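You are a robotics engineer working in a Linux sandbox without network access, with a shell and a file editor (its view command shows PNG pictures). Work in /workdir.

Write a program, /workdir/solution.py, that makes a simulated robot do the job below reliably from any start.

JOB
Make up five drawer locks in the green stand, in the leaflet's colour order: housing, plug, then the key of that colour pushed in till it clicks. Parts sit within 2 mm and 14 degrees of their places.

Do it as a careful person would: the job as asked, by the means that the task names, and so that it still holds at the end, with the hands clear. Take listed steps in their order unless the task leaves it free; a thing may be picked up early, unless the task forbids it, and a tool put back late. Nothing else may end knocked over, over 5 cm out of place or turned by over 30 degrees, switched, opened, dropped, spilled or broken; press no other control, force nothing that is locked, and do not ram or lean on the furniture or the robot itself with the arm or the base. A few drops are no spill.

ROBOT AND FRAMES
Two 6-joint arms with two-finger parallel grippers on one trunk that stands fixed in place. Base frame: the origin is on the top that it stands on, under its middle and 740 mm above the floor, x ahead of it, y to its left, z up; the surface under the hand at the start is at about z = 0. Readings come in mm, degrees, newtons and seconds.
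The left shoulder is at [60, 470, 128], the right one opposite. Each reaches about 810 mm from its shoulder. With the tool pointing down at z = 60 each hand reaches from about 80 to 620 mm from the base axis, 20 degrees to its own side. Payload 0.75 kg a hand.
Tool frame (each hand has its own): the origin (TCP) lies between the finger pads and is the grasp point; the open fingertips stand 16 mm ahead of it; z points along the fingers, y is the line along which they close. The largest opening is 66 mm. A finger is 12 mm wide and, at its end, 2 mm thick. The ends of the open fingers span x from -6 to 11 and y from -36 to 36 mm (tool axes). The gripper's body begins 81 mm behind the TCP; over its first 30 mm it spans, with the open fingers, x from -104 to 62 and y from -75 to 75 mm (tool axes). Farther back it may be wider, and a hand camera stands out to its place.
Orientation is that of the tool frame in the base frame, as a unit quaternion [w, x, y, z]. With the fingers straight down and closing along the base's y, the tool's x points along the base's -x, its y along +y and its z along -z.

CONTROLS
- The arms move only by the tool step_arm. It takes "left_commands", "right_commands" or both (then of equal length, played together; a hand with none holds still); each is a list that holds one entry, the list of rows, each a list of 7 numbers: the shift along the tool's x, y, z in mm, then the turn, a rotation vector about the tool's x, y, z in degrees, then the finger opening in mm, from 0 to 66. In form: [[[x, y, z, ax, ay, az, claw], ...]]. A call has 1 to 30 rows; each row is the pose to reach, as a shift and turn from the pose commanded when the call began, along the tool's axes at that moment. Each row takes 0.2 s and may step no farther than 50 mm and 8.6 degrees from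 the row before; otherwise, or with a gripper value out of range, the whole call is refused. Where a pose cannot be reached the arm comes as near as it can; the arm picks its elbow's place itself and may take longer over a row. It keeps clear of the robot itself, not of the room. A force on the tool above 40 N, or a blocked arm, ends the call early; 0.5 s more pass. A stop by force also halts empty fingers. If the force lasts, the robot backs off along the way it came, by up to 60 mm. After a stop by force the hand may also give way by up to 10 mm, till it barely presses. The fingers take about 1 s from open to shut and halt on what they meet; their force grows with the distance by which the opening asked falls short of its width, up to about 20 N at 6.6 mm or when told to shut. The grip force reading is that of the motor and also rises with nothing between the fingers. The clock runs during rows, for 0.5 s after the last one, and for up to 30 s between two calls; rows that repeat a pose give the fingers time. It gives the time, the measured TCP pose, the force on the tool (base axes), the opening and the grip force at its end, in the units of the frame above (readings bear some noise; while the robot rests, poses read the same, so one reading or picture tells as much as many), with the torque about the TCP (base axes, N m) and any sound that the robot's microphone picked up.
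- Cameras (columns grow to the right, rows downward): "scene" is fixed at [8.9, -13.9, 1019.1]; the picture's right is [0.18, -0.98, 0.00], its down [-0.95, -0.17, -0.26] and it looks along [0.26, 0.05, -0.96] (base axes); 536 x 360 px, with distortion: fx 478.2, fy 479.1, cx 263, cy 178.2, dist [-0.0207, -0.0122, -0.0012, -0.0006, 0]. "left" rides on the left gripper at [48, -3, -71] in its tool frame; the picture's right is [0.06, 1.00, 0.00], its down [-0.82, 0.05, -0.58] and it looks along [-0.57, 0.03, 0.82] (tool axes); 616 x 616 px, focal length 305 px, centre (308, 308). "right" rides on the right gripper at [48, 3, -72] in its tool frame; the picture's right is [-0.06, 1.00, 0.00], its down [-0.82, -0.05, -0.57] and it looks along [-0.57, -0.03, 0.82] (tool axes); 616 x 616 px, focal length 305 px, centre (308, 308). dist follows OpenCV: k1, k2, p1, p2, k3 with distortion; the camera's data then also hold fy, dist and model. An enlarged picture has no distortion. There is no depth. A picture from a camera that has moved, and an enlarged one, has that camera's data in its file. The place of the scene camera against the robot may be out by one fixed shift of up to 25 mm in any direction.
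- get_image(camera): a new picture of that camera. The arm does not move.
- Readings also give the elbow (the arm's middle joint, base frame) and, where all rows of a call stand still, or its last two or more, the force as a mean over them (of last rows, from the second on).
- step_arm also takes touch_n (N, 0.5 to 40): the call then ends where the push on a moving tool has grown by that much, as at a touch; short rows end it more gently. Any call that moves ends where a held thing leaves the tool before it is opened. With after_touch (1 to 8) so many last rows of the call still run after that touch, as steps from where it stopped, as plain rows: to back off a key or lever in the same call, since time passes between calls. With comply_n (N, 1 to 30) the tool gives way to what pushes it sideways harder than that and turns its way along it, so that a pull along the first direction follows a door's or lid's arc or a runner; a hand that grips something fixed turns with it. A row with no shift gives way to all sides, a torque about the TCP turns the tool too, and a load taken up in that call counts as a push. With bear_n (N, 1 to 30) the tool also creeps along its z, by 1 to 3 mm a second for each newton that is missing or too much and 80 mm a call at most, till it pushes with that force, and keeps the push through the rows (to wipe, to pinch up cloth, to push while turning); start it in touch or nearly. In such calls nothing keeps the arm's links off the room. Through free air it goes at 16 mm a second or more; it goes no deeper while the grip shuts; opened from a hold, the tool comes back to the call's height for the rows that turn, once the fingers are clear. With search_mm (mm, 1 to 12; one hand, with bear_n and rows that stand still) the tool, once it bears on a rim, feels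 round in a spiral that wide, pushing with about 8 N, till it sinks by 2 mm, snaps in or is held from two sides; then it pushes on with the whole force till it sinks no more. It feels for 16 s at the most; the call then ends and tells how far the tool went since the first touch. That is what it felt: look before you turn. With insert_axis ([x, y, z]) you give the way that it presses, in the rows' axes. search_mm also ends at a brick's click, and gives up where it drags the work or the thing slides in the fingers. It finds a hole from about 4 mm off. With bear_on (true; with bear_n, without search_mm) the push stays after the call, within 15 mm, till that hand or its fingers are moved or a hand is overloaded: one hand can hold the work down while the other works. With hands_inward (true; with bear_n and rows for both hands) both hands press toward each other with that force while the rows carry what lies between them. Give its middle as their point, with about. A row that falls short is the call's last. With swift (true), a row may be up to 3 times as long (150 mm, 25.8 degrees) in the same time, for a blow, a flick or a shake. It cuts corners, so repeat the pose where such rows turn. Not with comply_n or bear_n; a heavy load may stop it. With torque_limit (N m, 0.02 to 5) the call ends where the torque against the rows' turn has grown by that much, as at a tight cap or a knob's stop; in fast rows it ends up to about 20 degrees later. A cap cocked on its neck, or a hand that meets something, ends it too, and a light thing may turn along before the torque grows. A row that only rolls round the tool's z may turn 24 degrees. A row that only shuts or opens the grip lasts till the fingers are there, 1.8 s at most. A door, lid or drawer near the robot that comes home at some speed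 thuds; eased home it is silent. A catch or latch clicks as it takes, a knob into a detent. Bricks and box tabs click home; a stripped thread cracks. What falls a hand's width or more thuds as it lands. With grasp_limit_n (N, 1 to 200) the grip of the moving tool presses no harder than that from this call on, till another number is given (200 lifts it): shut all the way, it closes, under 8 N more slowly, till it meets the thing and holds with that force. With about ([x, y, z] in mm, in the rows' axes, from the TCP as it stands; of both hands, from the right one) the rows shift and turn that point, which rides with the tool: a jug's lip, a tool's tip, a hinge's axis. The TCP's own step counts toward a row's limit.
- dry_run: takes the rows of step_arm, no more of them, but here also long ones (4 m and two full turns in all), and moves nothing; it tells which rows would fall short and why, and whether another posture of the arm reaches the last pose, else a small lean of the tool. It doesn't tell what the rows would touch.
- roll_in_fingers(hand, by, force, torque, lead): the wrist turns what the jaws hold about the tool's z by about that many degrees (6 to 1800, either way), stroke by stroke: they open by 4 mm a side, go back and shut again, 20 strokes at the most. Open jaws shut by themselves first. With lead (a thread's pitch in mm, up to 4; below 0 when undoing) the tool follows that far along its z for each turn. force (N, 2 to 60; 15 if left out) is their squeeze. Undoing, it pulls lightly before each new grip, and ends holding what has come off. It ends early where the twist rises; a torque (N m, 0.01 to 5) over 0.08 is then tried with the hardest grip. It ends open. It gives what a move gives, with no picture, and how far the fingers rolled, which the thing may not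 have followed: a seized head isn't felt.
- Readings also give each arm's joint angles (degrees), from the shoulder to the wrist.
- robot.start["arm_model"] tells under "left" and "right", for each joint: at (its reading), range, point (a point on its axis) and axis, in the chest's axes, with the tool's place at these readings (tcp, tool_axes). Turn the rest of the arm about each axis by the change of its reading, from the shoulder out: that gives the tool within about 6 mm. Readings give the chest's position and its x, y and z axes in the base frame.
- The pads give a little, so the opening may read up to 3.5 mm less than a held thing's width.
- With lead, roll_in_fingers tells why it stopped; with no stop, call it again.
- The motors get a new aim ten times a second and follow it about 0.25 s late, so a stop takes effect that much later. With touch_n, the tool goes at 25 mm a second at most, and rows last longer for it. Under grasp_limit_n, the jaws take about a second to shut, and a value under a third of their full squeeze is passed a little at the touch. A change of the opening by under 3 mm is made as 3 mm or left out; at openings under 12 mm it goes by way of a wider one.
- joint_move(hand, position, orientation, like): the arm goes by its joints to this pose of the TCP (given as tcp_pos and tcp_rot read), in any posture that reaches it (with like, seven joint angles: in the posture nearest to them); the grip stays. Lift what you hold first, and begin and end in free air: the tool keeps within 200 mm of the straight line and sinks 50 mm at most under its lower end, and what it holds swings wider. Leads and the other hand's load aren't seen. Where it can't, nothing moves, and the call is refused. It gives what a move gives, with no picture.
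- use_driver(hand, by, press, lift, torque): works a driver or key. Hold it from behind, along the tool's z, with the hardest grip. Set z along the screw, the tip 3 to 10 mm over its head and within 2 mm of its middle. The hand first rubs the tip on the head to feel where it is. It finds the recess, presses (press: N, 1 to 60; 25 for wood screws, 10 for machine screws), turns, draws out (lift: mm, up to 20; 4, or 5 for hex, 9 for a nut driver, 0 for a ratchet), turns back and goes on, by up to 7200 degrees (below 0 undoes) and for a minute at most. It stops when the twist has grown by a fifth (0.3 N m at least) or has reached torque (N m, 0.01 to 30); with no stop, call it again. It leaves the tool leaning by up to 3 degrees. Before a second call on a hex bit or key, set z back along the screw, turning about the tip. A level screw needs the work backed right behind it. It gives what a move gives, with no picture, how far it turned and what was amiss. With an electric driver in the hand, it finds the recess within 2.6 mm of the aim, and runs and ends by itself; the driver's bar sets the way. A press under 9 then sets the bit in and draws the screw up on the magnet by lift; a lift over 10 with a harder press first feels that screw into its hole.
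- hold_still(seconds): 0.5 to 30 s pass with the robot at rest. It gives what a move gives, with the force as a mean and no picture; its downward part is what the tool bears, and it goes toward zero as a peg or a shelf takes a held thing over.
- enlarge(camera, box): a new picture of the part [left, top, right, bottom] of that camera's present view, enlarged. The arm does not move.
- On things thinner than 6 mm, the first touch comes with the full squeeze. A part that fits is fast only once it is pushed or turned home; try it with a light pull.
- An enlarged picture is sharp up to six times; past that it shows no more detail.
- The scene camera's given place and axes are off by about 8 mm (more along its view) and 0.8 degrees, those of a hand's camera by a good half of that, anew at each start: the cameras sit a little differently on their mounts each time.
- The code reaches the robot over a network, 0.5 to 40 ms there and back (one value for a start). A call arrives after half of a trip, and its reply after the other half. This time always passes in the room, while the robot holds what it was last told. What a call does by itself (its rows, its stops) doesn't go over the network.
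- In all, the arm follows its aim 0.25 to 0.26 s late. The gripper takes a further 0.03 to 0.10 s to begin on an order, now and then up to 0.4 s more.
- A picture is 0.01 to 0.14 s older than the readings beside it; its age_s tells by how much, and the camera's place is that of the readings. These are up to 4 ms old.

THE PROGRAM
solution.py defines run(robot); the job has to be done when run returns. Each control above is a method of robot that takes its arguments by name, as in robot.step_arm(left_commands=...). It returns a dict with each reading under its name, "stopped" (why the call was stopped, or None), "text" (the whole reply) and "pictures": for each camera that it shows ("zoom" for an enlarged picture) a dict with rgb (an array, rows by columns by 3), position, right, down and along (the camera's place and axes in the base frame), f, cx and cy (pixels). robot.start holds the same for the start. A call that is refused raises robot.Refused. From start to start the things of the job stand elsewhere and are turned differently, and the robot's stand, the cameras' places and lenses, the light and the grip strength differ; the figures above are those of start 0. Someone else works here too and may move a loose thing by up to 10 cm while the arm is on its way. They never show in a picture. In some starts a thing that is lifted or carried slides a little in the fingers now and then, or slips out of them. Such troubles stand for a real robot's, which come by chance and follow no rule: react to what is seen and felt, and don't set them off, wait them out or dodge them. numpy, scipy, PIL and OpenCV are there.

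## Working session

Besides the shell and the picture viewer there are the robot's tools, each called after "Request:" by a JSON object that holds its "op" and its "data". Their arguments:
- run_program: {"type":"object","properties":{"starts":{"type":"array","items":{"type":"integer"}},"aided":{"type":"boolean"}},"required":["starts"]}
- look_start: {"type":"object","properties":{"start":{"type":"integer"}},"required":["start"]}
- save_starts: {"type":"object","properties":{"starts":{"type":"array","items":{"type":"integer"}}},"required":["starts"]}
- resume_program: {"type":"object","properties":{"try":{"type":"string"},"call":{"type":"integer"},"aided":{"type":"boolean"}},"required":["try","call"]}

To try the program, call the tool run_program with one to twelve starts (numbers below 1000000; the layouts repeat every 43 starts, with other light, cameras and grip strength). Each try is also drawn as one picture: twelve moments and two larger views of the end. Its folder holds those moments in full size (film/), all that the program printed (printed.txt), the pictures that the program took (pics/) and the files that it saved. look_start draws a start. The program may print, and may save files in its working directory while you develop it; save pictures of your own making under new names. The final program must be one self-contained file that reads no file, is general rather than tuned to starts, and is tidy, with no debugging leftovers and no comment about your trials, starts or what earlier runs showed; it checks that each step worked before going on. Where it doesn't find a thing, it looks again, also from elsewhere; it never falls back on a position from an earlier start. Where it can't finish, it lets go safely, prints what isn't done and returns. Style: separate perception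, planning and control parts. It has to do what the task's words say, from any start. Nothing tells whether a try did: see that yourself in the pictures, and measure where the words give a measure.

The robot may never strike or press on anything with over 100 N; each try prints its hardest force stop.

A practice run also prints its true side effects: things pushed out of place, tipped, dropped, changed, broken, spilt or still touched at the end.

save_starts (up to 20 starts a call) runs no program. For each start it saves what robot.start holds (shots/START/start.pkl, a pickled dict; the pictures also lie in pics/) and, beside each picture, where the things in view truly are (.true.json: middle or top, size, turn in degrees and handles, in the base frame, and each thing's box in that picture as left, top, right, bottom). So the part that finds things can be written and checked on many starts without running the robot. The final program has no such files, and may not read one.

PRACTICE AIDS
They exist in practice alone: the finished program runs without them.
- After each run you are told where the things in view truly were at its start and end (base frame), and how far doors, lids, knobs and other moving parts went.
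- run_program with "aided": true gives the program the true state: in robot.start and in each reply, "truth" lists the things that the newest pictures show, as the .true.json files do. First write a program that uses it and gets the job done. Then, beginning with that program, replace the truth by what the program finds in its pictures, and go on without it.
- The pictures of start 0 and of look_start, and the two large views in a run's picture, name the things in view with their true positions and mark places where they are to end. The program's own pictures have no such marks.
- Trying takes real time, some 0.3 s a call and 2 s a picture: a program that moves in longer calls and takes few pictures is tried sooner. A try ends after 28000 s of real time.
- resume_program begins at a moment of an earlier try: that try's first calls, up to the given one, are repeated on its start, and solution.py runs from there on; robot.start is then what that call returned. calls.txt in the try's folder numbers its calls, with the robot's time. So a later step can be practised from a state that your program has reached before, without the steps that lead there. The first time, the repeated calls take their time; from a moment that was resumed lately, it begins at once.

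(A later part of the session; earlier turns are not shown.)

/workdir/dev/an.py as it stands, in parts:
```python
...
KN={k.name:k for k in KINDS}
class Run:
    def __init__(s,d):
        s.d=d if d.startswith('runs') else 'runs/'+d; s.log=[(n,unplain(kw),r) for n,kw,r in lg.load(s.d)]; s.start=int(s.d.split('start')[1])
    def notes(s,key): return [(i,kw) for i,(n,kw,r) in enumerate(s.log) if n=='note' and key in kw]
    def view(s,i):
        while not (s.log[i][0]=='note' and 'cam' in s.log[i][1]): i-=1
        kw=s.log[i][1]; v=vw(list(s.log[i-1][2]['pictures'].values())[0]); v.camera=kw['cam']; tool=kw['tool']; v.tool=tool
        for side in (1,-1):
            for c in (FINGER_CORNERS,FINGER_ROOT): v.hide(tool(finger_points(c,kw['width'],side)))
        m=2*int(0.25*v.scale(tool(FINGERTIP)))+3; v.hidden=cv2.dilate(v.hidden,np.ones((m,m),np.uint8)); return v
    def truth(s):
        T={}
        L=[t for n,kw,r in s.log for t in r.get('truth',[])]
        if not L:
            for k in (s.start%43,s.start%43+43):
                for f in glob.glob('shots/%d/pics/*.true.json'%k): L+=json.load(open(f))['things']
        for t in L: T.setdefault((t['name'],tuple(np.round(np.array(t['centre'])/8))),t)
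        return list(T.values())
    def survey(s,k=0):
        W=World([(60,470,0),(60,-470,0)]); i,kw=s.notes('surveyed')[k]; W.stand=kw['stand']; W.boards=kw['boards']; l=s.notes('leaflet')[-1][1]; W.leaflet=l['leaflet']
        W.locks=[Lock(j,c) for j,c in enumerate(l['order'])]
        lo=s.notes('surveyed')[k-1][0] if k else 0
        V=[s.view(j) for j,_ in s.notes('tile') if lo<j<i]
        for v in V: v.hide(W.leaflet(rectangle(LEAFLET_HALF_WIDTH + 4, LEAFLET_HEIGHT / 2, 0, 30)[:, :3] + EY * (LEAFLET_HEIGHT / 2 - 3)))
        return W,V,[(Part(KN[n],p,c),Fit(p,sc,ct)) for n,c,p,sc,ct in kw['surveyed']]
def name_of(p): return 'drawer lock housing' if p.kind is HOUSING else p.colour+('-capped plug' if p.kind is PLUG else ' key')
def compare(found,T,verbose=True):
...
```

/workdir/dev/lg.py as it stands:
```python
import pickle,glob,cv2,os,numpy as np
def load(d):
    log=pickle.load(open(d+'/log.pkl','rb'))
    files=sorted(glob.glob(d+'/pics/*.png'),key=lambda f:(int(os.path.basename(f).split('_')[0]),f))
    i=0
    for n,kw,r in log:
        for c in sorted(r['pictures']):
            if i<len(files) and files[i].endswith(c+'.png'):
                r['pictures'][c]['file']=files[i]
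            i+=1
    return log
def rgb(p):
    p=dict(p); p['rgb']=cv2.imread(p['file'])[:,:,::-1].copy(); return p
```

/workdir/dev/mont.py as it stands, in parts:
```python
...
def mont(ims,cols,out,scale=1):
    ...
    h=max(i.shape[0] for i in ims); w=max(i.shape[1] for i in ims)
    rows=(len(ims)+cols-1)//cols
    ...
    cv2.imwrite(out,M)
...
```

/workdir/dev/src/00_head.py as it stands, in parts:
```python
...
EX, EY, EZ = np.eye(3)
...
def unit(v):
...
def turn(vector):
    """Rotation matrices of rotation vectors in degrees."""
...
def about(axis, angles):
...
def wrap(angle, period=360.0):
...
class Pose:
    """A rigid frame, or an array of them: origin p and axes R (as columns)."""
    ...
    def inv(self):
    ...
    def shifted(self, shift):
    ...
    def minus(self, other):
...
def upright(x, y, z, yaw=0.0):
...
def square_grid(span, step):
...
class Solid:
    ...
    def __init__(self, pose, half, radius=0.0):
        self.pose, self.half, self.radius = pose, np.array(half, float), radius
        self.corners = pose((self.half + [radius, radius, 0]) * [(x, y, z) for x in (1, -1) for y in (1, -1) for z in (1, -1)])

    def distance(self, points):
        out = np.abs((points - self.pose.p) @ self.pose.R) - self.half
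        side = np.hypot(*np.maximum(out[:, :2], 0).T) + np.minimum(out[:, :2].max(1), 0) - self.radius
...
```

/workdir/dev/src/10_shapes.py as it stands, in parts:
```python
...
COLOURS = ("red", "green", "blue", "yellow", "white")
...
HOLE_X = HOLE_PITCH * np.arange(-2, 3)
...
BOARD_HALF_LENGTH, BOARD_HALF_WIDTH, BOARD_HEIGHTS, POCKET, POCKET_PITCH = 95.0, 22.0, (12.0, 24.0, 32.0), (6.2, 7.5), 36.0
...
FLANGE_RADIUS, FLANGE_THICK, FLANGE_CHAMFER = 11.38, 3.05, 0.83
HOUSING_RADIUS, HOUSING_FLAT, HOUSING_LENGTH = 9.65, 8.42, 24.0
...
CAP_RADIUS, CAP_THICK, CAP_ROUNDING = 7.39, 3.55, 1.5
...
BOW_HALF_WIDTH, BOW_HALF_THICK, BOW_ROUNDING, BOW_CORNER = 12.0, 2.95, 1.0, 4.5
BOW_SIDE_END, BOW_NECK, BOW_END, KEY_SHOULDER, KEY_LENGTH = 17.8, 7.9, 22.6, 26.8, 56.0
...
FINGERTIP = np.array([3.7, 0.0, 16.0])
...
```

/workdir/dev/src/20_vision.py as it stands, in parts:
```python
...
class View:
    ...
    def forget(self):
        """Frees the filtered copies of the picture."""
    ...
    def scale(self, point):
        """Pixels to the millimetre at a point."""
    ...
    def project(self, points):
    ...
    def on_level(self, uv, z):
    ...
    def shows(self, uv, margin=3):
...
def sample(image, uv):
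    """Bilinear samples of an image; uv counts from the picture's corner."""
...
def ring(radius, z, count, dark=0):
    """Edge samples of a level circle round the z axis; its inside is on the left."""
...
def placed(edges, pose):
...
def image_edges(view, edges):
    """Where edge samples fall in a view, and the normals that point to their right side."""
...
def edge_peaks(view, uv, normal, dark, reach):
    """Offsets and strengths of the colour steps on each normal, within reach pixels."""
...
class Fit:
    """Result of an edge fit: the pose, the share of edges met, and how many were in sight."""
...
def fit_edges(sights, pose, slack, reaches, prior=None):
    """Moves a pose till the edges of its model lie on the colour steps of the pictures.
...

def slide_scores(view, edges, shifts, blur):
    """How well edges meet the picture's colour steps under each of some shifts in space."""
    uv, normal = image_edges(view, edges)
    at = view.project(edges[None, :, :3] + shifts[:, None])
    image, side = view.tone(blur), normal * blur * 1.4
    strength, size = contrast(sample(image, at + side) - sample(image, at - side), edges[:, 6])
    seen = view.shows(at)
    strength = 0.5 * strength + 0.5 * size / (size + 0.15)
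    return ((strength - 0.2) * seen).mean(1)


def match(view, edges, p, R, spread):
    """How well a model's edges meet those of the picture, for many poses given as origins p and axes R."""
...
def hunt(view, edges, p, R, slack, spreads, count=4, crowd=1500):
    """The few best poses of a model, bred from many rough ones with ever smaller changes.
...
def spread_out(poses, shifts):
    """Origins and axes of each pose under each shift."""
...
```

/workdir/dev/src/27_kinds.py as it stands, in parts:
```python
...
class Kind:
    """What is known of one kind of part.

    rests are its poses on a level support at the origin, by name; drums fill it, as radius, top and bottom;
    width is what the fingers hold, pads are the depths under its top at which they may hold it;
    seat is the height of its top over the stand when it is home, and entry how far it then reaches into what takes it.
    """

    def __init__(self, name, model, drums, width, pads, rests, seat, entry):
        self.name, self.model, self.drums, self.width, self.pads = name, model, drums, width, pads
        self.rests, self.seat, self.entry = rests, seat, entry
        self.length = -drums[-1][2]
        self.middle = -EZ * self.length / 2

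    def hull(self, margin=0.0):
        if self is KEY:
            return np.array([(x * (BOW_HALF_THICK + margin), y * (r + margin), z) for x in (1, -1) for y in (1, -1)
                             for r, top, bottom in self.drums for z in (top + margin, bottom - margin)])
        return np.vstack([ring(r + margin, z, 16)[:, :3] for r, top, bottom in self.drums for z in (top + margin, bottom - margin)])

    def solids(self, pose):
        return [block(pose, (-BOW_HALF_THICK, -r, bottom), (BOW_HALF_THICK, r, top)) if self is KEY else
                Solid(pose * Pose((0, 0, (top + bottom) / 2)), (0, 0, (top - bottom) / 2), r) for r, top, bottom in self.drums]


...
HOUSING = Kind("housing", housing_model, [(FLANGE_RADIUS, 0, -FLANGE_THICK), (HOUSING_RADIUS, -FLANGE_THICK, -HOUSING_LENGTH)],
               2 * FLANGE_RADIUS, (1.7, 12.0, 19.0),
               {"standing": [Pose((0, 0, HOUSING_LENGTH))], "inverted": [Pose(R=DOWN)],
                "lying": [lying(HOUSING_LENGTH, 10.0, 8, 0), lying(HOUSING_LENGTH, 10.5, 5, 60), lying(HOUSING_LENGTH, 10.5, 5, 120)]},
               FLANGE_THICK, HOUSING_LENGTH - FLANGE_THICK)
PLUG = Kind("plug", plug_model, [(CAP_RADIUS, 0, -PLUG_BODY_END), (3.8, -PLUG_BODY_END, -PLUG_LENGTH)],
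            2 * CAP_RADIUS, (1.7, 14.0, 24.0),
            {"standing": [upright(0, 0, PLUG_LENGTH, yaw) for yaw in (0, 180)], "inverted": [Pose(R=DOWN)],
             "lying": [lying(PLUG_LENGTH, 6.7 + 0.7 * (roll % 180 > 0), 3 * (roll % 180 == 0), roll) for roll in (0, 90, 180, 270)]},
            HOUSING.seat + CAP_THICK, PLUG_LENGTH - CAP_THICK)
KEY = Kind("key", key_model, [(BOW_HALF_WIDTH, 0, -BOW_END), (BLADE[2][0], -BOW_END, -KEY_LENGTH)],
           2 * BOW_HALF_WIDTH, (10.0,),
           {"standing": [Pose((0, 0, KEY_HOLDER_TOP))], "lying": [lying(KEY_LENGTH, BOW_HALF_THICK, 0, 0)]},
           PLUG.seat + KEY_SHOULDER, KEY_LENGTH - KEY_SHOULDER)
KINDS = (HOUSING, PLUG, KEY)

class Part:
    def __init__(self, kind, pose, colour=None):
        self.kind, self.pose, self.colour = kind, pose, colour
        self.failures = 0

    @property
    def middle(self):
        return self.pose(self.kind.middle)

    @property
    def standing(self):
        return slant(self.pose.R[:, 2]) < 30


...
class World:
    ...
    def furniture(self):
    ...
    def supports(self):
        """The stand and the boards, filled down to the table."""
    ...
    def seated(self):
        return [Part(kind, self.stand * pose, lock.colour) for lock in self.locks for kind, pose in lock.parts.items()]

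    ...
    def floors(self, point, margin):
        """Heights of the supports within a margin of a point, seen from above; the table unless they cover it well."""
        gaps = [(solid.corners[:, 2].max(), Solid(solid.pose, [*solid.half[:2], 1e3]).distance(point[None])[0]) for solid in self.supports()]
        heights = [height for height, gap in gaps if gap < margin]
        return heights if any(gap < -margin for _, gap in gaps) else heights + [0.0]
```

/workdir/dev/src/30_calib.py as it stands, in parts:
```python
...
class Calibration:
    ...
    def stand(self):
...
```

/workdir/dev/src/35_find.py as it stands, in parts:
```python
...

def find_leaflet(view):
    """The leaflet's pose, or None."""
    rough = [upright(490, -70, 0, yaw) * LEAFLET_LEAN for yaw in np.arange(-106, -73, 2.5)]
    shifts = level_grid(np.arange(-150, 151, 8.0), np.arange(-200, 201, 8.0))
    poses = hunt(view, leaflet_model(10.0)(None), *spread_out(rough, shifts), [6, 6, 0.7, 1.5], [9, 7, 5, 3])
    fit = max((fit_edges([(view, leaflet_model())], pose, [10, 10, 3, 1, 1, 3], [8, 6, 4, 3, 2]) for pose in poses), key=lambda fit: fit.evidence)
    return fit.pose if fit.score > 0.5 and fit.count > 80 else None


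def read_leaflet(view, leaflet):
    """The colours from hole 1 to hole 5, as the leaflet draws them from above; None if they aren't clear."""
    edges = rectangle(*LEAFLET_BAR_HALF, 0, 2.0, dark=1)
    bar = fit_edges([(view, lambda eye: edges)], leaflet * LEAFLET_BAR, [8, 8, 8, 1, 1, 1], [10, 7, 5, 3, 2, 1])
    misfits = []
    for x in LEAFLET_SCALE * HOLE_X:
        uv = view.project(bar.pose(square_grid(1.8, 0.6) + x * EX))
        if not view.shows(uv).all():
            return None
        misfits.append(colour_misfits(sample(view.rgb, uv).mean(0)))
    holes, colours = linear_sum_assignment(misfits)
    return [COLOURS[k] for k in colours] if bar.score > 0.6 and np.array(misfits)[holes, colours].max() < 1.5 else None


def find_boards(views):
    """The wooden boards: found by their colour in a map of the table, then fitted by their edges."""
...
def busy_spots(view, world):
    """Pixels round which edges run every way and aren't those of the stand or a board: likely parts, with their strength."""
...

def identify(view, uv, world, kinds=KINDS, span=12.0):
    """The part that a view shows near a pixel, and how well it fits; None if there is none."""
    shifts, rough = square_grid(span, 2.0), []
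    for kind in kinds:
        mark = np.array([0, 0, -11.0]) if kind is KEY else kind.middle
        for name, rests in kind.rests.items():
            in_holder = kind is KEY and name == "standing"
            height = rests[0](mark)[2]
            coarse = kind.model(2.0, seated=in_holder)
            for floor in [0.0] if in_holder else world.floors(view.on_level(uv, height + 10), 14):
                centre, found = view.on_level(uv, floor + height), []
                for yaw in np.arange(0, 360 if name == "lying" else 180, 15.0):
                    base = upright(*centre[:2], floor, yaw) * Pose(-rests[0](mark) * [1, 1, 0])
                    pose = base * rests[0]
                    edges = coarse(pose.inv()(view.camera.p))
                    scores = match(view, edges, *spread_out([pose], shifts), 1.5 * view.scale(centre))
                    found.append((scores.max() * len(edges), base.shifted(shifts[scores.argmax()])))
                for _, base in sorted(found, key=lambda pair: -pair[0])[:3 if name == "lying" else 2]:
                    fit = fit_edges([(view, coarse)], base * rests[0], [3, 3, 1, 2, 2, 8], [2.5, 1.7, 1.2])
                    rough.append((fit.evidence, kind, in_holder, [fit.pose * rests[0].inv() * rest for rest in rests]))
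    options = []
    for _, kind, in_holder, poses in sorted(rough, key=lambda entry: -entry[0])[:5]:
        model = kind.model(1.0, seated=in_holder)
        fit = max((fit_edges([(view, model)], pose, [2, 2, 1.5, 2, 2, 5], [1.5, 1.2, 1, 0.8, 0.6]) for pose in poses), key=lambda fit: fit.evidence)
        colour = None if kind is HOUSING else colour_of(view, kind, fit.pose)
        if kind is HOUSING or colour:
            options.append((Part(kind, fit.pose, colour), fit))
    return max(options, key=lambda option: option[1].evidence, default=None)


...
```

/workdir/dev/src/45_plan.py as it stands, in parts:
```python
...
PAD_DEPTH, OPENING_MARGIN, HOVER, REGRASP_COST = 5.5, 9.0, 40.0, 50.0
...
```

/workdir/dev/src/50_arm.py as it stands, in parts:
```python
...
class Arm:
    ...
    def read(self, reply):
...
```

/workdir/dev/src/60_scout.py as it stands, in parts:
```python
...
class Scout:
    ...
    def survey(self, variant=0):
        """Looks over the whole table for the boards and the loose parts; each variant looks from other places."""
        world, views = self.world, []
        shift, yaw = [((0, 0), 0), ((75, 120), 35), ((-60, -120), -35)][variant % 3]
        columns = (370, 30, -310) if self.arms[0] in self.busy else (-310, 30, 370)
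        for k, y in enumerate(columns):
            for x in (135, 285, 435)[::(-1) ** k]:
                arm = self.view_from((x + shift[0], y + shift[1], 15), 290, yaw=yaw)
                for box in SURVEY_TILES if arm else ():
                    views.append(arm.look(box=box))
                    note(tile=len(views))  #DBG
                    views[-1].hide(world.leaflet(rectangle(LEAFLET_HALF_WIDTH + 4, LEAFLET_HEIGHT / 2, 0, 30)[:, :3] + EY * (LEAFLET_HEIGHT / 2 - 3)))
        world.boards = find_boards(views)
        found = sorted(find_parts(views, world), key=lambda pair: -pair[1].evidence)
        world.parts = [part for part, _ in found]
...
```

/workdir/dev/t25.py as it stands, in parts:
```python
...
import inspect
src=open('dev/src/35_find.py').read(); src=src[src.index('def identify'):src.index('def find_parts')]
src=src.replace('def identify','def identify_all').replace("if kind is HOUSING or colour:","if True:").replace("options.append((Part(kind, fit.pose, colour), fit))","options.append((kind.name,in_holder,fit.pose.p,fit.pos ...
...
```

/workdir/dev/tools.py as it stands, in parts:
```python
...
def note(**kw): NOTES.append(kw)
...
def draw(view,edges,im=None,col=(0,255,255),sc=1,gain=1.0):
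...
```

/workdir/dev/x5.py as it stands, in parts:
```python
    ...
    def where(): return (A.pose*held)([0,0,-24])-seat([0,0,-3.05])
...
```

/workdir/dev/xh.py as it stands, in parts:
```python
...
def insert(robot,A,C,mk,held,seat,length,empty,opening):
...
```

View /workdir/view/m1.png

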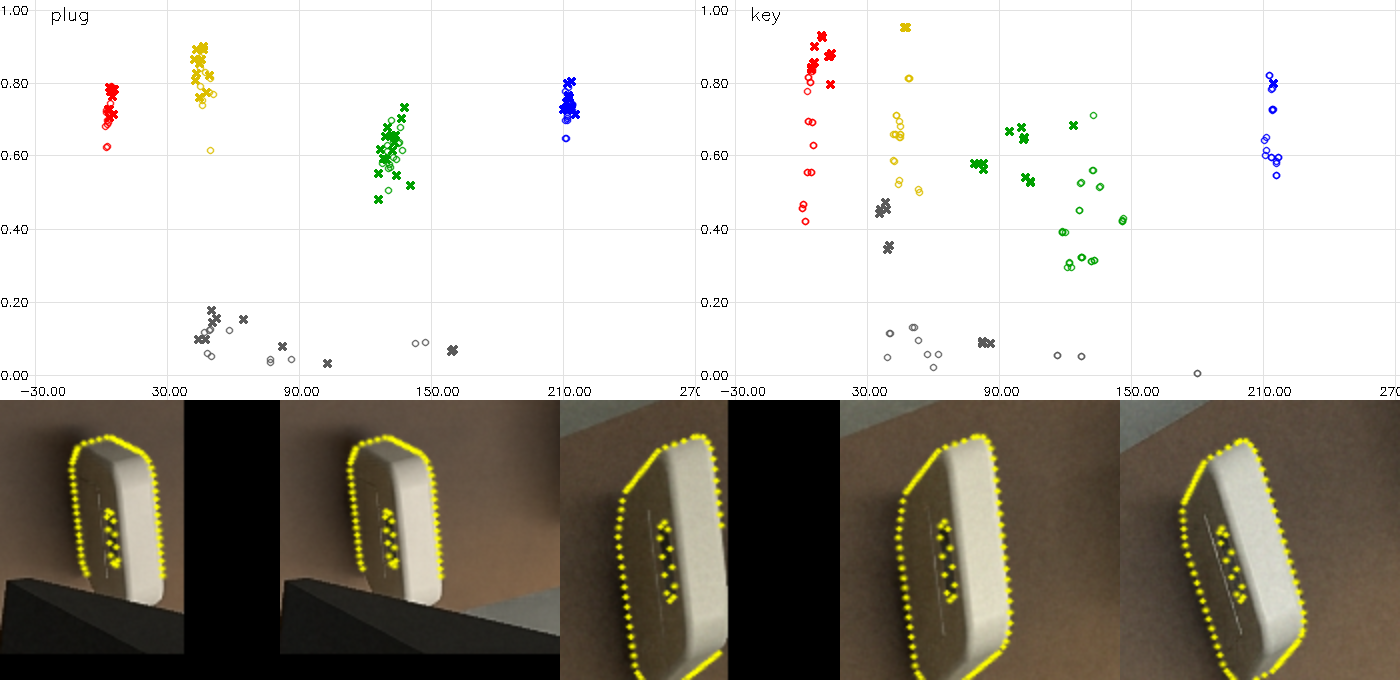

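```bash
cd /workdir
cat dev/x5.py | cut -c1-190 | head -90; ls runs; python3 - <<'E'
import sys; sys.path.insert(0,'dev')
import lg,numpy as np
L=lg.load('runs/014_start1')
for i,(n,kw,r) in enumerate(L):
    if r.get('heard'): 
        for n,kw,r in L[i-5:i+3]:
            if n=='step_arm':
                s='left' if 'left_commands' in kw else 'right'; print({k:v for k,v in kw.items() if 'comm' not in k},np.round(kw[s+'_commands'][0][-1],1),r[s+'_tcp_pos'],r[s+'_contact_force'],r['stopped'],r.get('heard'))
        print()
E
```

```text
def raw(A,rows,**o):
    R=A.pose.R; rr=[[*map(float,R.T@np.array(r,float)),0,0,0,A.claw] for r in rows]; q0=A.q; t0=A.reply['time_s']
    r=A.robot.step_arm(**{A.side+'_commands':[rr]},**o); A.read(r); A.lag=np.zeros(6) if r['stopped'] else np.sign(A.q-q0)*DEAD_BAND*np.clip(np.abs(A.q-q0)/0.3,0,1)
    ex={k:v for k,v in r.items() if not k.startswith(('left','right','chest','stop')) and k not in ('text','time_s','truth','pictures')}
    return r,'t%.1f %s %s'%(r['time_s']-t0,(r['stopped'] or '')[:70],str(ex)[:170] if ex else '')
def run(robot):
    L,R,C=calibrate(robot,('left',)); A=L
    robot.get_image(camera='scene'); TT=truths(robot)
    t=[t for t in TT if 'housing' in t['name'] and t['tilt']<5 and t['centre'][1]>-10 and t['centre'][0]<400][0]
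    seat=C.stand*Pose((HOLE_X[2],0,FLANGE_THICK)); d=wrap(seat.yaw-t['yaw'],180); mk=housing_model
    held=pick(robot,A,np.array(t['centre'])+[0,0,12],mk,-d/2-20,36); held=inhand(robot,A,mk,held)
    seat=min([seat,seat*upright(0,0,0,180)],key=lambda s:abs(wrap((s*held.inv()).yaw-160)))
    A.swing((seat*held.inv()).shifted(EZ*70)); A.go((seat*held.inv()).shifted(EZ*27))
    v=A.look(seat.p,120); p=A.pose*held; v.hide(p(np.vstack([ring(12,0,16),ring(12,-3,16),ring(10.5,-24.5,16)])[:,:3]))
    f=fit_edges([(v,stand_model(1.5))],C.stand,[2,2,2,.3,.3,.5],[3,2,1.5,1,.7,.5]); seat=f.pose*C.stand.inv()*seat
    def where(): return (A.pose*held)([0,0,-24])-seat([0,0,-3.05])
    for mode in ('touch','wiggle','search'):
        for off in ((0,0),(1.8,0),(0,1.8),(-1.5,-1.5)):
            goal=(seat*held.inv()).shifted([*off,0]); A.go(goal.shifted(EZ*34)); A.go(goal.shifted(EZ*25),step=3); w0=where()
            if mode=='touch': r,s=raw(A,[(0,0,-k) for k in range(1,13)],touch_n=2)
            elif mode=='wiggle':
                r,s=raw(A,[(0,0,-k) for k in range(1,5)]); w0=where()
                r,s=raw(A,[(k/9*np.cos(k*1.1),k/9*np.sin(k*1.1),0) for k in range(29)]+[(0,0,0)],bear_n=2)
            else: r,s=raw(A,[(0,0,0)]*2,bear_n=4,search_mm=3,insert_axis=list(map(float,A.pose.R.T@-EZ)))
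            print(mode,w0,where(),A.force,s)
            A.go(A.pose.shifted(EZ*(12-where()[2])),step=3); held=inhand(robot,A,mk,held)
002_start1
005_start0
006_start0
007_start0
008_start0
008_start7
009_start0
010_start17
010_start6
011_start17
011_start6
012_start1
013_start1
014_start1
015_start1
016_start13
016_start17
016_start25
016_start4
016_start6
017_start30
018_start10
018_start2
018_start23
018_start24
018_start31
018_start5
018_start6
018_start8
{} [ 3.3 -0.2  3.9  0.1  0.2  0.5  0. ] [268.8, -36.2, 98.7] [-0.1, 0.5, 3.5] None None
{} [ 4.6 -0.3  5.6  0.2  0.1 -0.3  0. ] [268.7, -36.0, 92.1] [0.6, 2.7, 4.2] None None
{} [ 4.5 -0.5  5.   0.1  0.1 -0.1  0. ] [268.8, -36.0, 86.7] [0.5, 1.9, 4.7] None None
{} [ 3.8 -0.4  3.9  0.1  0.1  0.1  0. ] [268.4, -36.0, 83.0] [0.8, 0.8, 5.6] None None
{} [ 3.9 -0.9  4.1 -0.3  0.1  0.2  0. ] [268.6, -36.2, 78.2] [0.6, 3.0, 5.0] None None
{} [ 3.3 -1.4  3.5  0.2  0.5 -0.3  0. ] [268.8, -35.9, 75.3] [-0.4, 0.3, 9.4] None snap
{} [ 3.2 -0.5  4.3 -0.2  0.1  0.5  0. ] [269.3, -35.4, 75.0] [-2.8, -3.3, 16.1] None None
{} [ 7.6 -0.3  8.6 -0.3  0.5 -0.   0. ] [269.9, -33.5, 74.9] [-5.1, -7.0, 24.5] None None
```

```bash
cd /workdir; export OMP_NUM_THREADS=1 OPENBLAS_NUM_THREADS=1
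python3 - <<'E'
def sub(f,a,b,cnt=1):
    s=open(f).read(); assert a in s,(f,a); open(f,'w').write(s.replace(a,b,cnt))
def between(f,a,b,new):
    s=open(f).read(); i=s.index(a); j=s.index(b,i) if b else len(s); open(f,'w').write(s[:i]+new+s[j:])

f='dev/src/27_kinds.py'
sub(f,'''    seat is the height of its top over the stand when it is home, and entry how far it then reaches into what takes it.
''','''    seat is the height of its top over the stand when it is home, entry how far it then reaches into what takes it,
    and lead the depth past which it can no longer catch on the rim.
''')
sub(f,"rests, seat, entry):","rests, seat, entry, lead):")
sub(f,"self.rests, self.seat, self.entry = rests, seat, entry","self.rests, self.seat, self.entry, self.lead = rests, seat, entry, lead")
sub(f,"FLANGE_THICK, HOUSING_LENGTH - FLANGE_THICK)","FLANGE_THICK, HOUSING_LENGTH - FLANGE_THICK, 4.5)")
sub(f,"PLUG_LENGTH - CAP_THICK)","PLUG_LENGTH - CAP_THICK, 10.5)")
sub(f,"KEY_LENGTH - KEY_SHOULDER)","KEY_LENGTH - KEY_SHOULDER, 5.5)")
between(f,"class Part:","    @property\n    def middle",'''class Part:
    """A part as it was seen: misfits tell how unlike each colour it looked, support how sure the find is; lock is where it sticks."""

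    def __init__(self, kind, pose, misfits=None, support=1.0, lock=None):
        self.kind, self.pose, self.support, self.lock = kind, pose, support, lock
        self.misfits = misfits or dict.fromkeys(COLOURS, 0.0)
        self.colour = lock.colour if lock else None

''')
sub(f,"Part(kind, self.stand * pose, lock.colour)","Part(kind, self.stand * pose, lock=lock)")

f='dev/src/20_vision.py'
sub(f,"def slide_scores",'''def support_of(view, edges, centre):
    """How well the picture bears out a model's edges all round its centre: the mean over the worse half of eight sectors."""
    uv, normal = image_edges(view, edges)
    offsets, strengths = edge_peaks(view, uv, normal, edges[:, 6], max(2.5, view.scale(centre)))
    met = np.where(view.shows(uv), (strengths * np.exp(-0.5 * (offsets / max(1.0, 0.3 * view.scale(centre))) ** 2)).max(1), 0.2)
    sectors = (np.arctan2(*(uv - view.project(centre)).T) // (np.pi / 4)).astype(int) % 8
    return np.sort([met[sectors == k].mean() if (sectors == k).any() else 0.5 for k in range(8)])[:4].mean()


def slide_scores''')

f='dev/src/35_find.py'
between(f,"HUES =","def find_leaflet",'''# Each colour's hue, how far that may stray, and its least saturation.
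HUES = {"red": (3, 20, 0.28), "yellow": (47, 16, 0.35), "green": (128, 50, 0.2), "blue": (213, 35, 0.33)}
LEAST_SUPPORT, FIRM_SUPPORT, WORST_MISFIT = 0.3, 0.42, 1.5


def colour_misfits(rgb):
    """How far a colour is from each of COLOURS; under 1 is a match."""
    hue, saturation, _ = cv2.cvtColor(np.float32([[rgb]]), cv2.COLOR_RGB2HSV)[0, 0]
    misfits = {name: max(abs(wrap(hue - own)) / stray, least / max(saturation, 0.01)) for name, (own, stray, least) in HUES.items()}
    return {**misfits, "white": saturation / 0.24}


def misfits_of(view, kind, pose):
    """How unlike each colour a plug's cap or a key's bow looks, on the faces that mirror least of the table."""
    if kind is HOUSING:
        return dict.fromkeys(COLOURS, 0.0)
    eye = pose.inv()(view.camera.p)
    if kind is PLUG:
        out = ring(1.0, 0, 36)[:, :3]
        points = np.vstack([6.0 * out, CAP_RADIUS * out - 2.4 * EZ])
        normals = np.vstack([0 * out + EZ, out])
    else:
        y, z = (a.ravel() for a in np.meshgrid(np.linspace(-7, 7, 6), np.linspace(-9, -17, 6)))
        points = np.vstack([np.c_[0 * y + np.sign(eye[0]) * BOW_HALF_THICK, y, z], np.c_[0 * y, y, 0 * y]])
        normals = np.repeat([np.sign(eye[0]) * EX, EZ], len(y), 0)
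    uv = view.project(pose(points))
    seen = view.shows(uv) & (normals @ unit(eye) > 0.25)
    upward = seen & (normals @ pose.R[2] > 0.5)
    seen = upward if upward.sum() >= 5 else seen
    return colour_misfits(np.median(sample(view.rgb, uv[seen]), 0)) if seen.sum() >= 5 else dict.fromkeys(COLOURS, 9.0)


''')
sub(f,"        misfits.append(colour_misfits(sample(view.rgb, uv).mean(0)))","        misfits.append([colour_misfits(sample(view.rgb, uv).mean(0))[colour] for colour in COLOURS])")
sub(f,"[holes, colours].max() < 1.5","[holes, colours].max() < WORST_MISFIT")
between(f,"def identify",None,'''def mark_of(kind):
    """The middle of what shows best of a part."""
    return -BOW_END / 2 * EZ if kind is KEY else kind.middle


def rated(view, kind, pose, seated):
    """The part at a pose, with what a view says of it."""
    edges = placed(kind.model(seated=seated)(pose.inv()(view.camera.p)), pose)
    return Part(kind, pose, misfits_of(view, kind, pose), support_of(view, edges, pose(mark_of(kind) * (kind is KEY or not seated))))


def identify(view, uv, world):
    """The loose part that a view shows near a pixel, or None."""
    shifts, rough = square_grid(12.0, 2.0), []
    for kind in KINDS:
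        for name, rests in kind.rests.items():
            in_holder = kind is KEY and name == "standing"
            mark = rests[0](mark_of(kind))
            coarse = kind.model(2.0, seated=in_holder)
            for floor in [0.0] if in_holder else world.floors(view.on_level(uv, mark[2] + 10), 14):
                centre, found = view.on_level(uv, floor + mark[2]), []
                for yaw in np.arange(0, 360 if name == "lying" else 180, 15.0):
                    base = upright(*centre[:2], floor, yaw) * Pose(-mark * [1, 1, 0])
                    pose = base * rests[0]
                    edges = coarse(pose.inv()(view.camera.p))
                    scores = match(view, edges, *spread_out([pose], shifts), 1.5 * view.scale(centre))
                    found.append((scores.max() * len(edges), base.shifted(shifts[scores.argmax()])))
                for _, base in sorted(found, key=lambda pair: -pair[0])[:3 if name == "lying" else 2]:
                    fit = fit_edges([(view, coarse)], base * rests[0], [3, 3, 1, 2, 2, 8], [2.5, 1.7, 1.2])
                    rough.append((fit.evidence, kind, in_holder, [fit.pose * rests[0].inv() * rest for rest in rests]))
    options = []
    for _, kind, in_holder, poses in sorted(rough, key=lambda entry: -entry[0])[:7]:
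        model = kind.model(seated=in_holder)
        fit = max((fit_edges([(view, model)], pose, [2, 2, 1.5, 2, 2, 5], [1.5, 1.2, 1, 0.8, 0.6]) for pose in poses), key=lambda fit: fit.evidence)
        part = rated(view, kind, fit.pose, in_holder)
        if part.support > LEAST_SUPPORT and min(part.misfits.values()) < WORST_MISFIT:
            options.append((fit.evidence * part.support, part))
    return max(options, key=lambda option: option[0], default=(0, None))[1]


def find_parts(views, world, expected=()):
    """The loose parts in some views; it looks first where parts are expected."""
    spots, found = [], []
    for view in views:
        spots += [(2 - k / 100, view, view.project(part.pose(mark_of(part.kind)))) for k, part in enumerate(expected)]
        for strength, uv in busy_spots(view, world):
            point = view.on_level(uv, 20)
            off_table = min(solid.distance(point[None])[0] for solid in world.furniture()) < 0 or not -40 < point[0] < 620 or abs(point[1]) > 640
            if not off_table:
                whole = view.shows(uv + 17 * view.scale(point) * ring(1, 0, 12)[:, :2]).mean()
                spots.append((strength * whole ** 3 * unit(view.camera.p - point)[2], view, uv))
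        view.forget()
    fitted = world.seated() + [part for part in world.parts if part.lock]
    for _, view, uv in sorted(spots, key=lambda spot: -spot[0]):
        if not view.shows(uv) or any(covers(view, part, uv) for part in fitted + found if part.support > FIRM_SUPPORT):
            continue
        part = identify(view, uv, world)
        view.forget()
        note(spot=(_, view.on_level(uv, 20), part and (part.kind.name, part.middle, part.support)))  #DBG
        if part and all(part.support > rival.support for rival in fitted + found if clash(part, rival)):
            found = [other for other in found if not clash(part, other)] + [part]
    return found


def clash(part, other):
    """Whether two finds are too close together to be two things."""
    return np.linalg.norm(part.pose(mark_of(part.kind)) - other.pose(mark_of(other.kind))) < 13


def covers(view, part, uv):
    """Whether a part's outline in a view takes in a pixel."""
    hull = cv2.convexHull(np.float32(view.project(part.pose(part.kind.hull(2.0)))))
    return cv2.pointPolygonTest(hull, tuple(map(float, uv)), False) >= 0


def sort_out(parts, world, fresh=()):
    """Those finds that best make up what is still to be fitted, each plug and key with a colour of its own."""
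    kept = []
    for kind in KINDS:
        found = [part for part in parts if part.kind is kind]
        colours = [lock.colour for lock in world.locks if kind not in lock.parts]
        misfits = np.reshape([[part.misfits[colour] for colour in colours] for part in found], (len(found), len(colours)))
        trust = np.array([part.support + (part in fresh and part.support > FIRM_SUPPORT) for part in found])
        for k, j in zip(*linear_sum_assignment(np.clip(misfits, 0.7, 3) - 0.5 * trust[:, None])):
            if misfits[k, j] < WORST_MISFIT:
                found[k].colour = colours[j]
                kept.append(found[k])
    return kept + [part for part in parts if part.kind is HOUSING and part.support > FIRM_SUPPORT and part not in kept]


def locate(view, kind, guess, slack, seated=False):
    """Fits a part that lies within some slack of a guess: mm across the line of sight and along it, degrees of tilt and turn."""
    across, along, tilt, spin = slack
    model, coarse = kind.model(seated=seated), kind.model(2.0, seated=seated)
    random = np.random.default_rng(0)
    steps = random.normal(size=(2500, 3)) * across + random.normal(size=(2500, 1)) * along * unit(guess.p - view.camera.p)
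    turns = guess.R @ turn(random.normal(size=(2500, 3)) * [tilt, tilt, spin])
    starts = hunt(view, coarse(guess.inv()(view.camera.p)), guess.p + steps, turns, [0.8, along / 2, tilt / 2, spin / 2], [1.2, 0.9, 0.6], 3, 800)
    loose = np.r_[[max(across, along)] * 3, tilt, tilt, spin]
    fits = [fit_edges([(view, model)], start, loose, [1, 0.7, 0.5, 0.35, 0.3], guess) for start in starts]
    fits.append(fit_edges([(view, model)], guess, loose, [2.5, 2, 1.5, 1, 0.7, 0.5, 0.35, 0.3]))
    return max(fits, key=lambda fit: fit.evidence)


def find_held(view, tool, kind, held):
    """The pose in the tool frame of a part that may have slid or pivoted between the pads since it was held thus; or None."""
    fit = locate(view, kind, tool * held, (1.0, 1.5, 3, 5))
    if fit.score < 0.58:
        pads = Pose(FINGERTIP - PAD_DEPTH * EZ)
        guesses = [tool * pads * Pose(R=about(EY, lean)) * pads.inv() * held for lean in range(-45, 46, 15)]
        other = max((locate(view, kind, guess, (2.0, 2.5, 6, 8)) for guess in guesses), key=lambda fit: fit.evidence)
        fit = other if other.evidence > 1.1 * fit.evidence else fit
    note(held=tool.inv() * fit.pose, kind=kind.name, guess=held, score=fit.score, count=fit.count)  #DBG
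    return tool.inv() * fit.pose if fit.score > 0.4 and fit.count > 40 else None


def refit(view, model, guess, slack):
    """A large thing's pose, known to within a slack in mm, as a close view tells it; None if too little of it shows."""
    edges = model(guess.inv()(view.camera.p))
    fits = [fit_edges([(view, lambda eye: edges)], guess.shifted(shift), [slack, slack, 2, 0.5, 0.5, 1], [2.5, 2, 1.5, 1, 0.7, 0.5], guess)
            for shift in square_grid(slack, slack)]
    fit = max(fits, key=lambda fit: fit.evidence)
    note(refit=fit.pose, guess=guess, score=fit.score, count=fit.count)  #DBG
    return fit.pose if fit.score > 0.4 and fit.count > 50 else None


def find_in_lock(view, stand, lock, kind):
    """The pose in the stand's frame of a lock's part, home or stuck on its way there; None if it isn't there."""
    seat = stand * lock.seat(kind)
    fits = [locate(view, kind, seat, (0.7, 1.5, 2, 5), seated=True)]
    if fits[0].score < 0.6:
        fits += [locate(view, kind, seat.shifted(height * EZ), (1.5, 2.5, 5, 8), seated=True) for height in np.arange(3, kind.entry + 3, 5)]
    fit = max(fits, key=lambda fit: fit.evidence)
    part, pose = rated(view, kind, fit.pose, True), stand.inv() * fit.pose
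    note(seated=pose, kind=kind.name, off=pose.minus(lock.seat(kind)), score=fit.score, support=part.support, misfit=part.misfits[lock.colour])  #DBG
    if part.support < LEAST_SUPPORT or part.misfits[lock.colour] > WORST_MISFIT or np.hypot(pose.p[0] - HOLE_X[lock.index], pose.p[1]) > 10:
        return None
    if pose.p[2] < kind.seat + SEAT_TOLERANCE:
        return stand.inv() * Pose(view.on_level(view.project(fit.pose.p), seat.p[2]), seat.R @ about(EZ, (seat.inv() * fit.pose).yaw))
    return pose

''')
sub(f,"LEAST_SUPPORT, FIRM_SUPPORT, WORST_MISFIT = 0.3, 0.42, 1.5","LEAST_SUPPORT, FIRM_SUPPORT, WORST_MISFIT, SEAT_TOLERANCE = 0.3, 0.42, 1.5, 2.0")
f='dev/src/60_scout.py'
between(f,"        found = sorted(find_parts",None,'''        world.parts = sort_out(find_parts(views, world) + [part for part in world.parts if part.lock], world)
        note(surveyed=[(p.kind.name, p.colour, p.pose, p.support, 100) for p in world.parts], boards=world.boards, stand=world.stand)  #DBG
''')
s=open('dev/an.py').read()
s=s.replace("[(Part(KN[n],p,c),Fit(p,sc,ct)) for n,c,p,sc,ct in kw['surveyed']]","[(mk(n,p,c,sc),Fit(p,sc,ct)) for n,c,p,sc,ct in kw['surveyed']]").replace("class Run:","def mk(n,p,c,sc):\n    P=Part(KN[n],p,None,sc); P.colour=c; return P\nclass Run:")
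open('dev/an.py','w').write(s)
E
cat > dev/t28.py <<'E'
from an import *
for d in sys.argv[1:]:
    R=Run(d); W,V,F=R.survey(); t=time.time(); W.boards=find_boards(V); P=sort_out(find_parts(V,W),W)
    g,o=compare([(p,Fit(p.pose,p.support,0)) for p in P],R.truth()); print(d,'%.0fs'%(time.time()-t),g.replace('/-0','').replace('/0',''),*['\n   '+x for x in o])
E
(python3 dev/t28.py 018_start{2,5,6,8} & python3 dev/t28.py 018_start{10,23,24,31} 017_start30; wait) 2>&1 | cut -c1-200
```

```text
018_start2 43s h50 h51 h52 p_59 h60 h60 p64 k66 p68 k72 p73 p74 k74 k76 k82 maxd 7.5
018_start5 36s h_50 h51 h52 p57 p57 h59 p61 p64 h69 k70 p70 k71 k77 k77 maxd 9.7 
   FALSE key white [193.  70.  30.] tilt3 s0.40 e0 
   MISS white key [285.0, -297.0, 31.0] t0
018_start6 42s h_46 h53 p_57 h59 k60 h61 p62 k62 k69 p69 k70 k75 p77 p78 maxd 9.9 
   FALSE housing red [313.   4.   5.] tilt6 s0.67 e0 
   MISS drawer lock housing [303.0, 0.0, 12.0] t0
018_start8 51s p_40 h54 h58 h62 h65 h65 k66 p69 p72 k74 k76 p79 k80 p81 k82 maxd 8.8
018_start10 39s h33 h40 h43 h45 p53 p55 p57 p62 p63 k64 k68 k73 k78 k78 maxd 8.6 
   FALSE housing green [446. 350.   1.] tilt1 s0.70 e0 
   MISS drawer lock housing [440.0, 355.0, 12.0] t0
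018_start23 35s h42 h43 h44 h49 p61 p61 p66 k72 p72 k73 p75 k75 k76 maxd 6.5 
   FALSE housing yellow [323.  63.   8.] tilt85 s0.35 e0 
   FALSE key white [274.  82.  26.] tilt4 s0.66 e0 
   MISS drawer lock housing [274.0, 79.0, 10.0] t82 
   MISS white key [408.0, -288.0, 31.0] t0
018_start24 35s h42 k52 h_52 h53 h55 p62 p63 p64 k68 p74 p74 k76 k77 k78 maxd 9.4 
   FALSE housing white [254.  -8.   3.] tilt1 s0.59 e0 
   MISS drawer lock housing [262.0, -7.0, 12.0] t0
018_start31 39s p37 h43 h44 h47 h47 k48 p48 p_52 h53 p_56 k65 k66 p74 k78 k83 maxd 10.8
017_start30 31s k41 p_43 h48 h49 h49 h56 h57 k58 k60 p60 p60 p62 p66 k81 k82 maxd 10.2
```

```bash
cd /workdir; export OMP_NUM_THREADS=1 OPENBLAS_NUM_THREADS=1
cat > dev/ed.py <<'E'
def sub(f,a,b,cnt=1):
    f='dev/src/'+f+'.py'; s=open(f).read(); assert a in s,(f,a); open(f,'w').write(s.replace(a,b,cnt))
def between(f,a,b,new):
    f='dev/src/'+f+'.py'; s=open(f).read(); i=s.index(a); j=s.index(b,i) if b else len(s); open(f,'w').write(s[:i]+new+s[j:])
E
python3 - <<'E'
import sys; sys.path.insert(0,'dev')
from ed import *
between('35_find','def identify','def find_parts','''def floors_for(view, uv, world, height):
    """The supports on which a thing may rest whose mark shows at a pixel, that high above them."""
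    return [floor for floor in {0.0, *(solid.top for solid in world.supports())} if floor in world.floors(view.on_level(uv, floor + height), 11)]


def identify(view, uv, world):
    """The loose part that a view shows near a pixel, or None."""
    shifts, rough = square_grid(12.0, 2.0), []
    for kind in KINDS:
        for name, rests in kind.rests.items():
            in_holder = kind is KEY and name == "standing"
            mark = rests[0](mark_of(kind))
            coarse = kind.model(2.0, seated=in_holder)
            if in_holder and BOARD_HEIGHTS[2] not in world.floors(view.on_level(uv, mark[2]), 11):
                continue
            for floor in [0.0] if in_holder else floors_for(view, uv, world, mark[2]):
                centre, found = view.on_level(uv, floor + mark[2]), []
                for yaw in np.arange(0, 360 if name == "lying" else 180, 15.0):
                    base = upright(*centre[:2], floor, yaw) * Pose(-mark * [1, 1, 0])
                    pose = base * rests[0]
                    edges = coarse(pose.inv()(view.camera.p))
                    scores = match(view, edges, *spread_out([pose], shifts), 1.5 * view.scale(centre))
                    found.append((scores.max() * len(edges), base.shifted(shifts[scores.argmax()])))
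                for _, base in sorted(found, key=lambda pair: -pair[0])[:3 if name == "lying" else 2]:
                    fit = fit_edges([(view, coarse)], base * rests[0], [3, 3, 1, 2, 2, 8], [2.5, 1.7, 1.2])
                    rough.append((fit.evidence, kind, in_holder, mark[2], [fit.pose * rests[0].inv() * rest for rest in rests]))
    options = []
    for _, kind, in_holder, height, poses in sorted(rough, key=lambda entry: -entry[0])[:7]:
        model = kind.model(seated=in_holder)
        fit = max((fit_edges([(view, model)], pose, [2, 2, 1.5, 2, 2, 5], [1.5, 1.2, 1, 0.8, 0.6]) for pose in poses), key=lambda fit: fit.evidence)
        part, mark = rated(view, kind, fit.pose, in_holder), fit.pose(mark_of(kind))
        floors = [0.0] if in_holder else floors_for(view, view.project(mark), world, height)
        if floors and part.support > LEAST_SUPPORT and min(part.misfits.values()) < WORST_MISFIT:
            floor = min(floors, key=lambda floor: abs(floor + height - mark[2]))
            part.pose = fit.pose.shifted(view.on_level(view.project(mark), floor + height) - mark)
            note(dz=mark[2] - floor - height, kind=kind.name, support=part.support)  #DBG
            options.append((fit.evidence * part.support, part))
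    return max(options, key=lambda option: option[0], default=(0, None))[1]


''')
sub('00_head','''for z in (1, -1)])

    def distance''','''for z in (1, -1)])
        self.top = float(np.round(self.corners[:, 2].max()))

    def distance''')
sub('27_kinds','(solid.corners[:, 2].max(), Solid','(solid.top, Solid')
E
(python3 dev/t28.py 018_start{2,5,6,8} & python3 dev/t28.py 018_start{10,23,24,31} 017_start30; wait) 2>&1 | cut -c1-200
```

```text
018_start10 28s h33 h40 h43 h45 p53 p55 p57 p62 p63 k64 k68 h70 k73 k78 k78 maxd 7.2
018_start23 21s h_39 h42 h43 h44 h49 k57 p61 p61 p66 k72 p72 k73 p75 k75 k76 maxd 6.0
018_start24 25s h42 k52 h_52 h53 h55 h59 p62 p63 p64 k68 p74 p74 k76 k77 k78 maxd 9.6
018_start31 28s p37 h43 h44 h47 h47 k48 p48 p_52 h53 p_56 k65 k66 p74 k78 k83 maxd 8.6
017_start30 23s k41 p_43 h48 h49 h49 h56 h57 k58 k60 p60 p60 p62 p66 k81 k82 maxd 3.7
018_start2 31s h50 h51 h52 p_59 h60 h60 p64 k66 p68 k72 p73 p74 k74 k76 k82 maxd 5.6
018_start5 25s h_50 h51 h52 p57 p57 h59 p61 p64 h69 k70 p70 k71 k77 k77 maxd 7.6 
   MISS white key [285.0, -297.0, 31.0] t0
018_start6 31s h_46 h53 p_57 h59 k60 h61 p62 k62 h67 k69 p69 k70 k75 p77 p78 maxd 9.9
018_start8 41s p_40 h54 h58 h62 h65 h65 k66 p69 p72 k74 k76 p79 k80 p81 k82 maxd 5.5
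```

```bash
cd /workdir; export OMP_NUM_THREADS=1 OPENBLAS_NUM_THREADS=1
cat > dev/t29.py <<'E'
from an import *
ims=[]
for d,pts in (('018_start5',[(280,-299,48)]),('018_start10',None),('018_start23',None)):
    R=Run(d); W,V,F=R.survey(); W.boards=find_boards(V)
    if pts is None: pts=[t['centre'] for t in R.truth() if 'housing' in t['name']]
    for p in pts:
      for v in V:
        uv=v.project(p)
        if v.shows(uv,40):
            P=identify(v,uv,W); im=np.clip(v.rgb[:,:,::-1]*1.3,0,255).astype(np.uint8)
            for s,u in busy_spots(v,W): cv2.circle(im,tuple(u.astype(int)),3,(0,0,255),2)
            if P: im=draw(v,placed(P.kind.model(2.,seated=P.kind is KEY)(P.pose.inv()(v.camera.p)),P.pose),im)
            c=uv.astype(int); im=cv2.resize(np.pad(im,((70,70),(70,70),(0,0)))[c[1]:c[1]+140,c[0]:c[0]+140],(280,280)); cv2.putText(im,'%.2f'%(P.support if P else 0),(5,25),0,.8,(0,0,255),2); ims.append(im); v.forget()
mont(ims[:18],6,'view/m1.png',1)
E
python3 dev/t29.py
```

```text
(no output)
```

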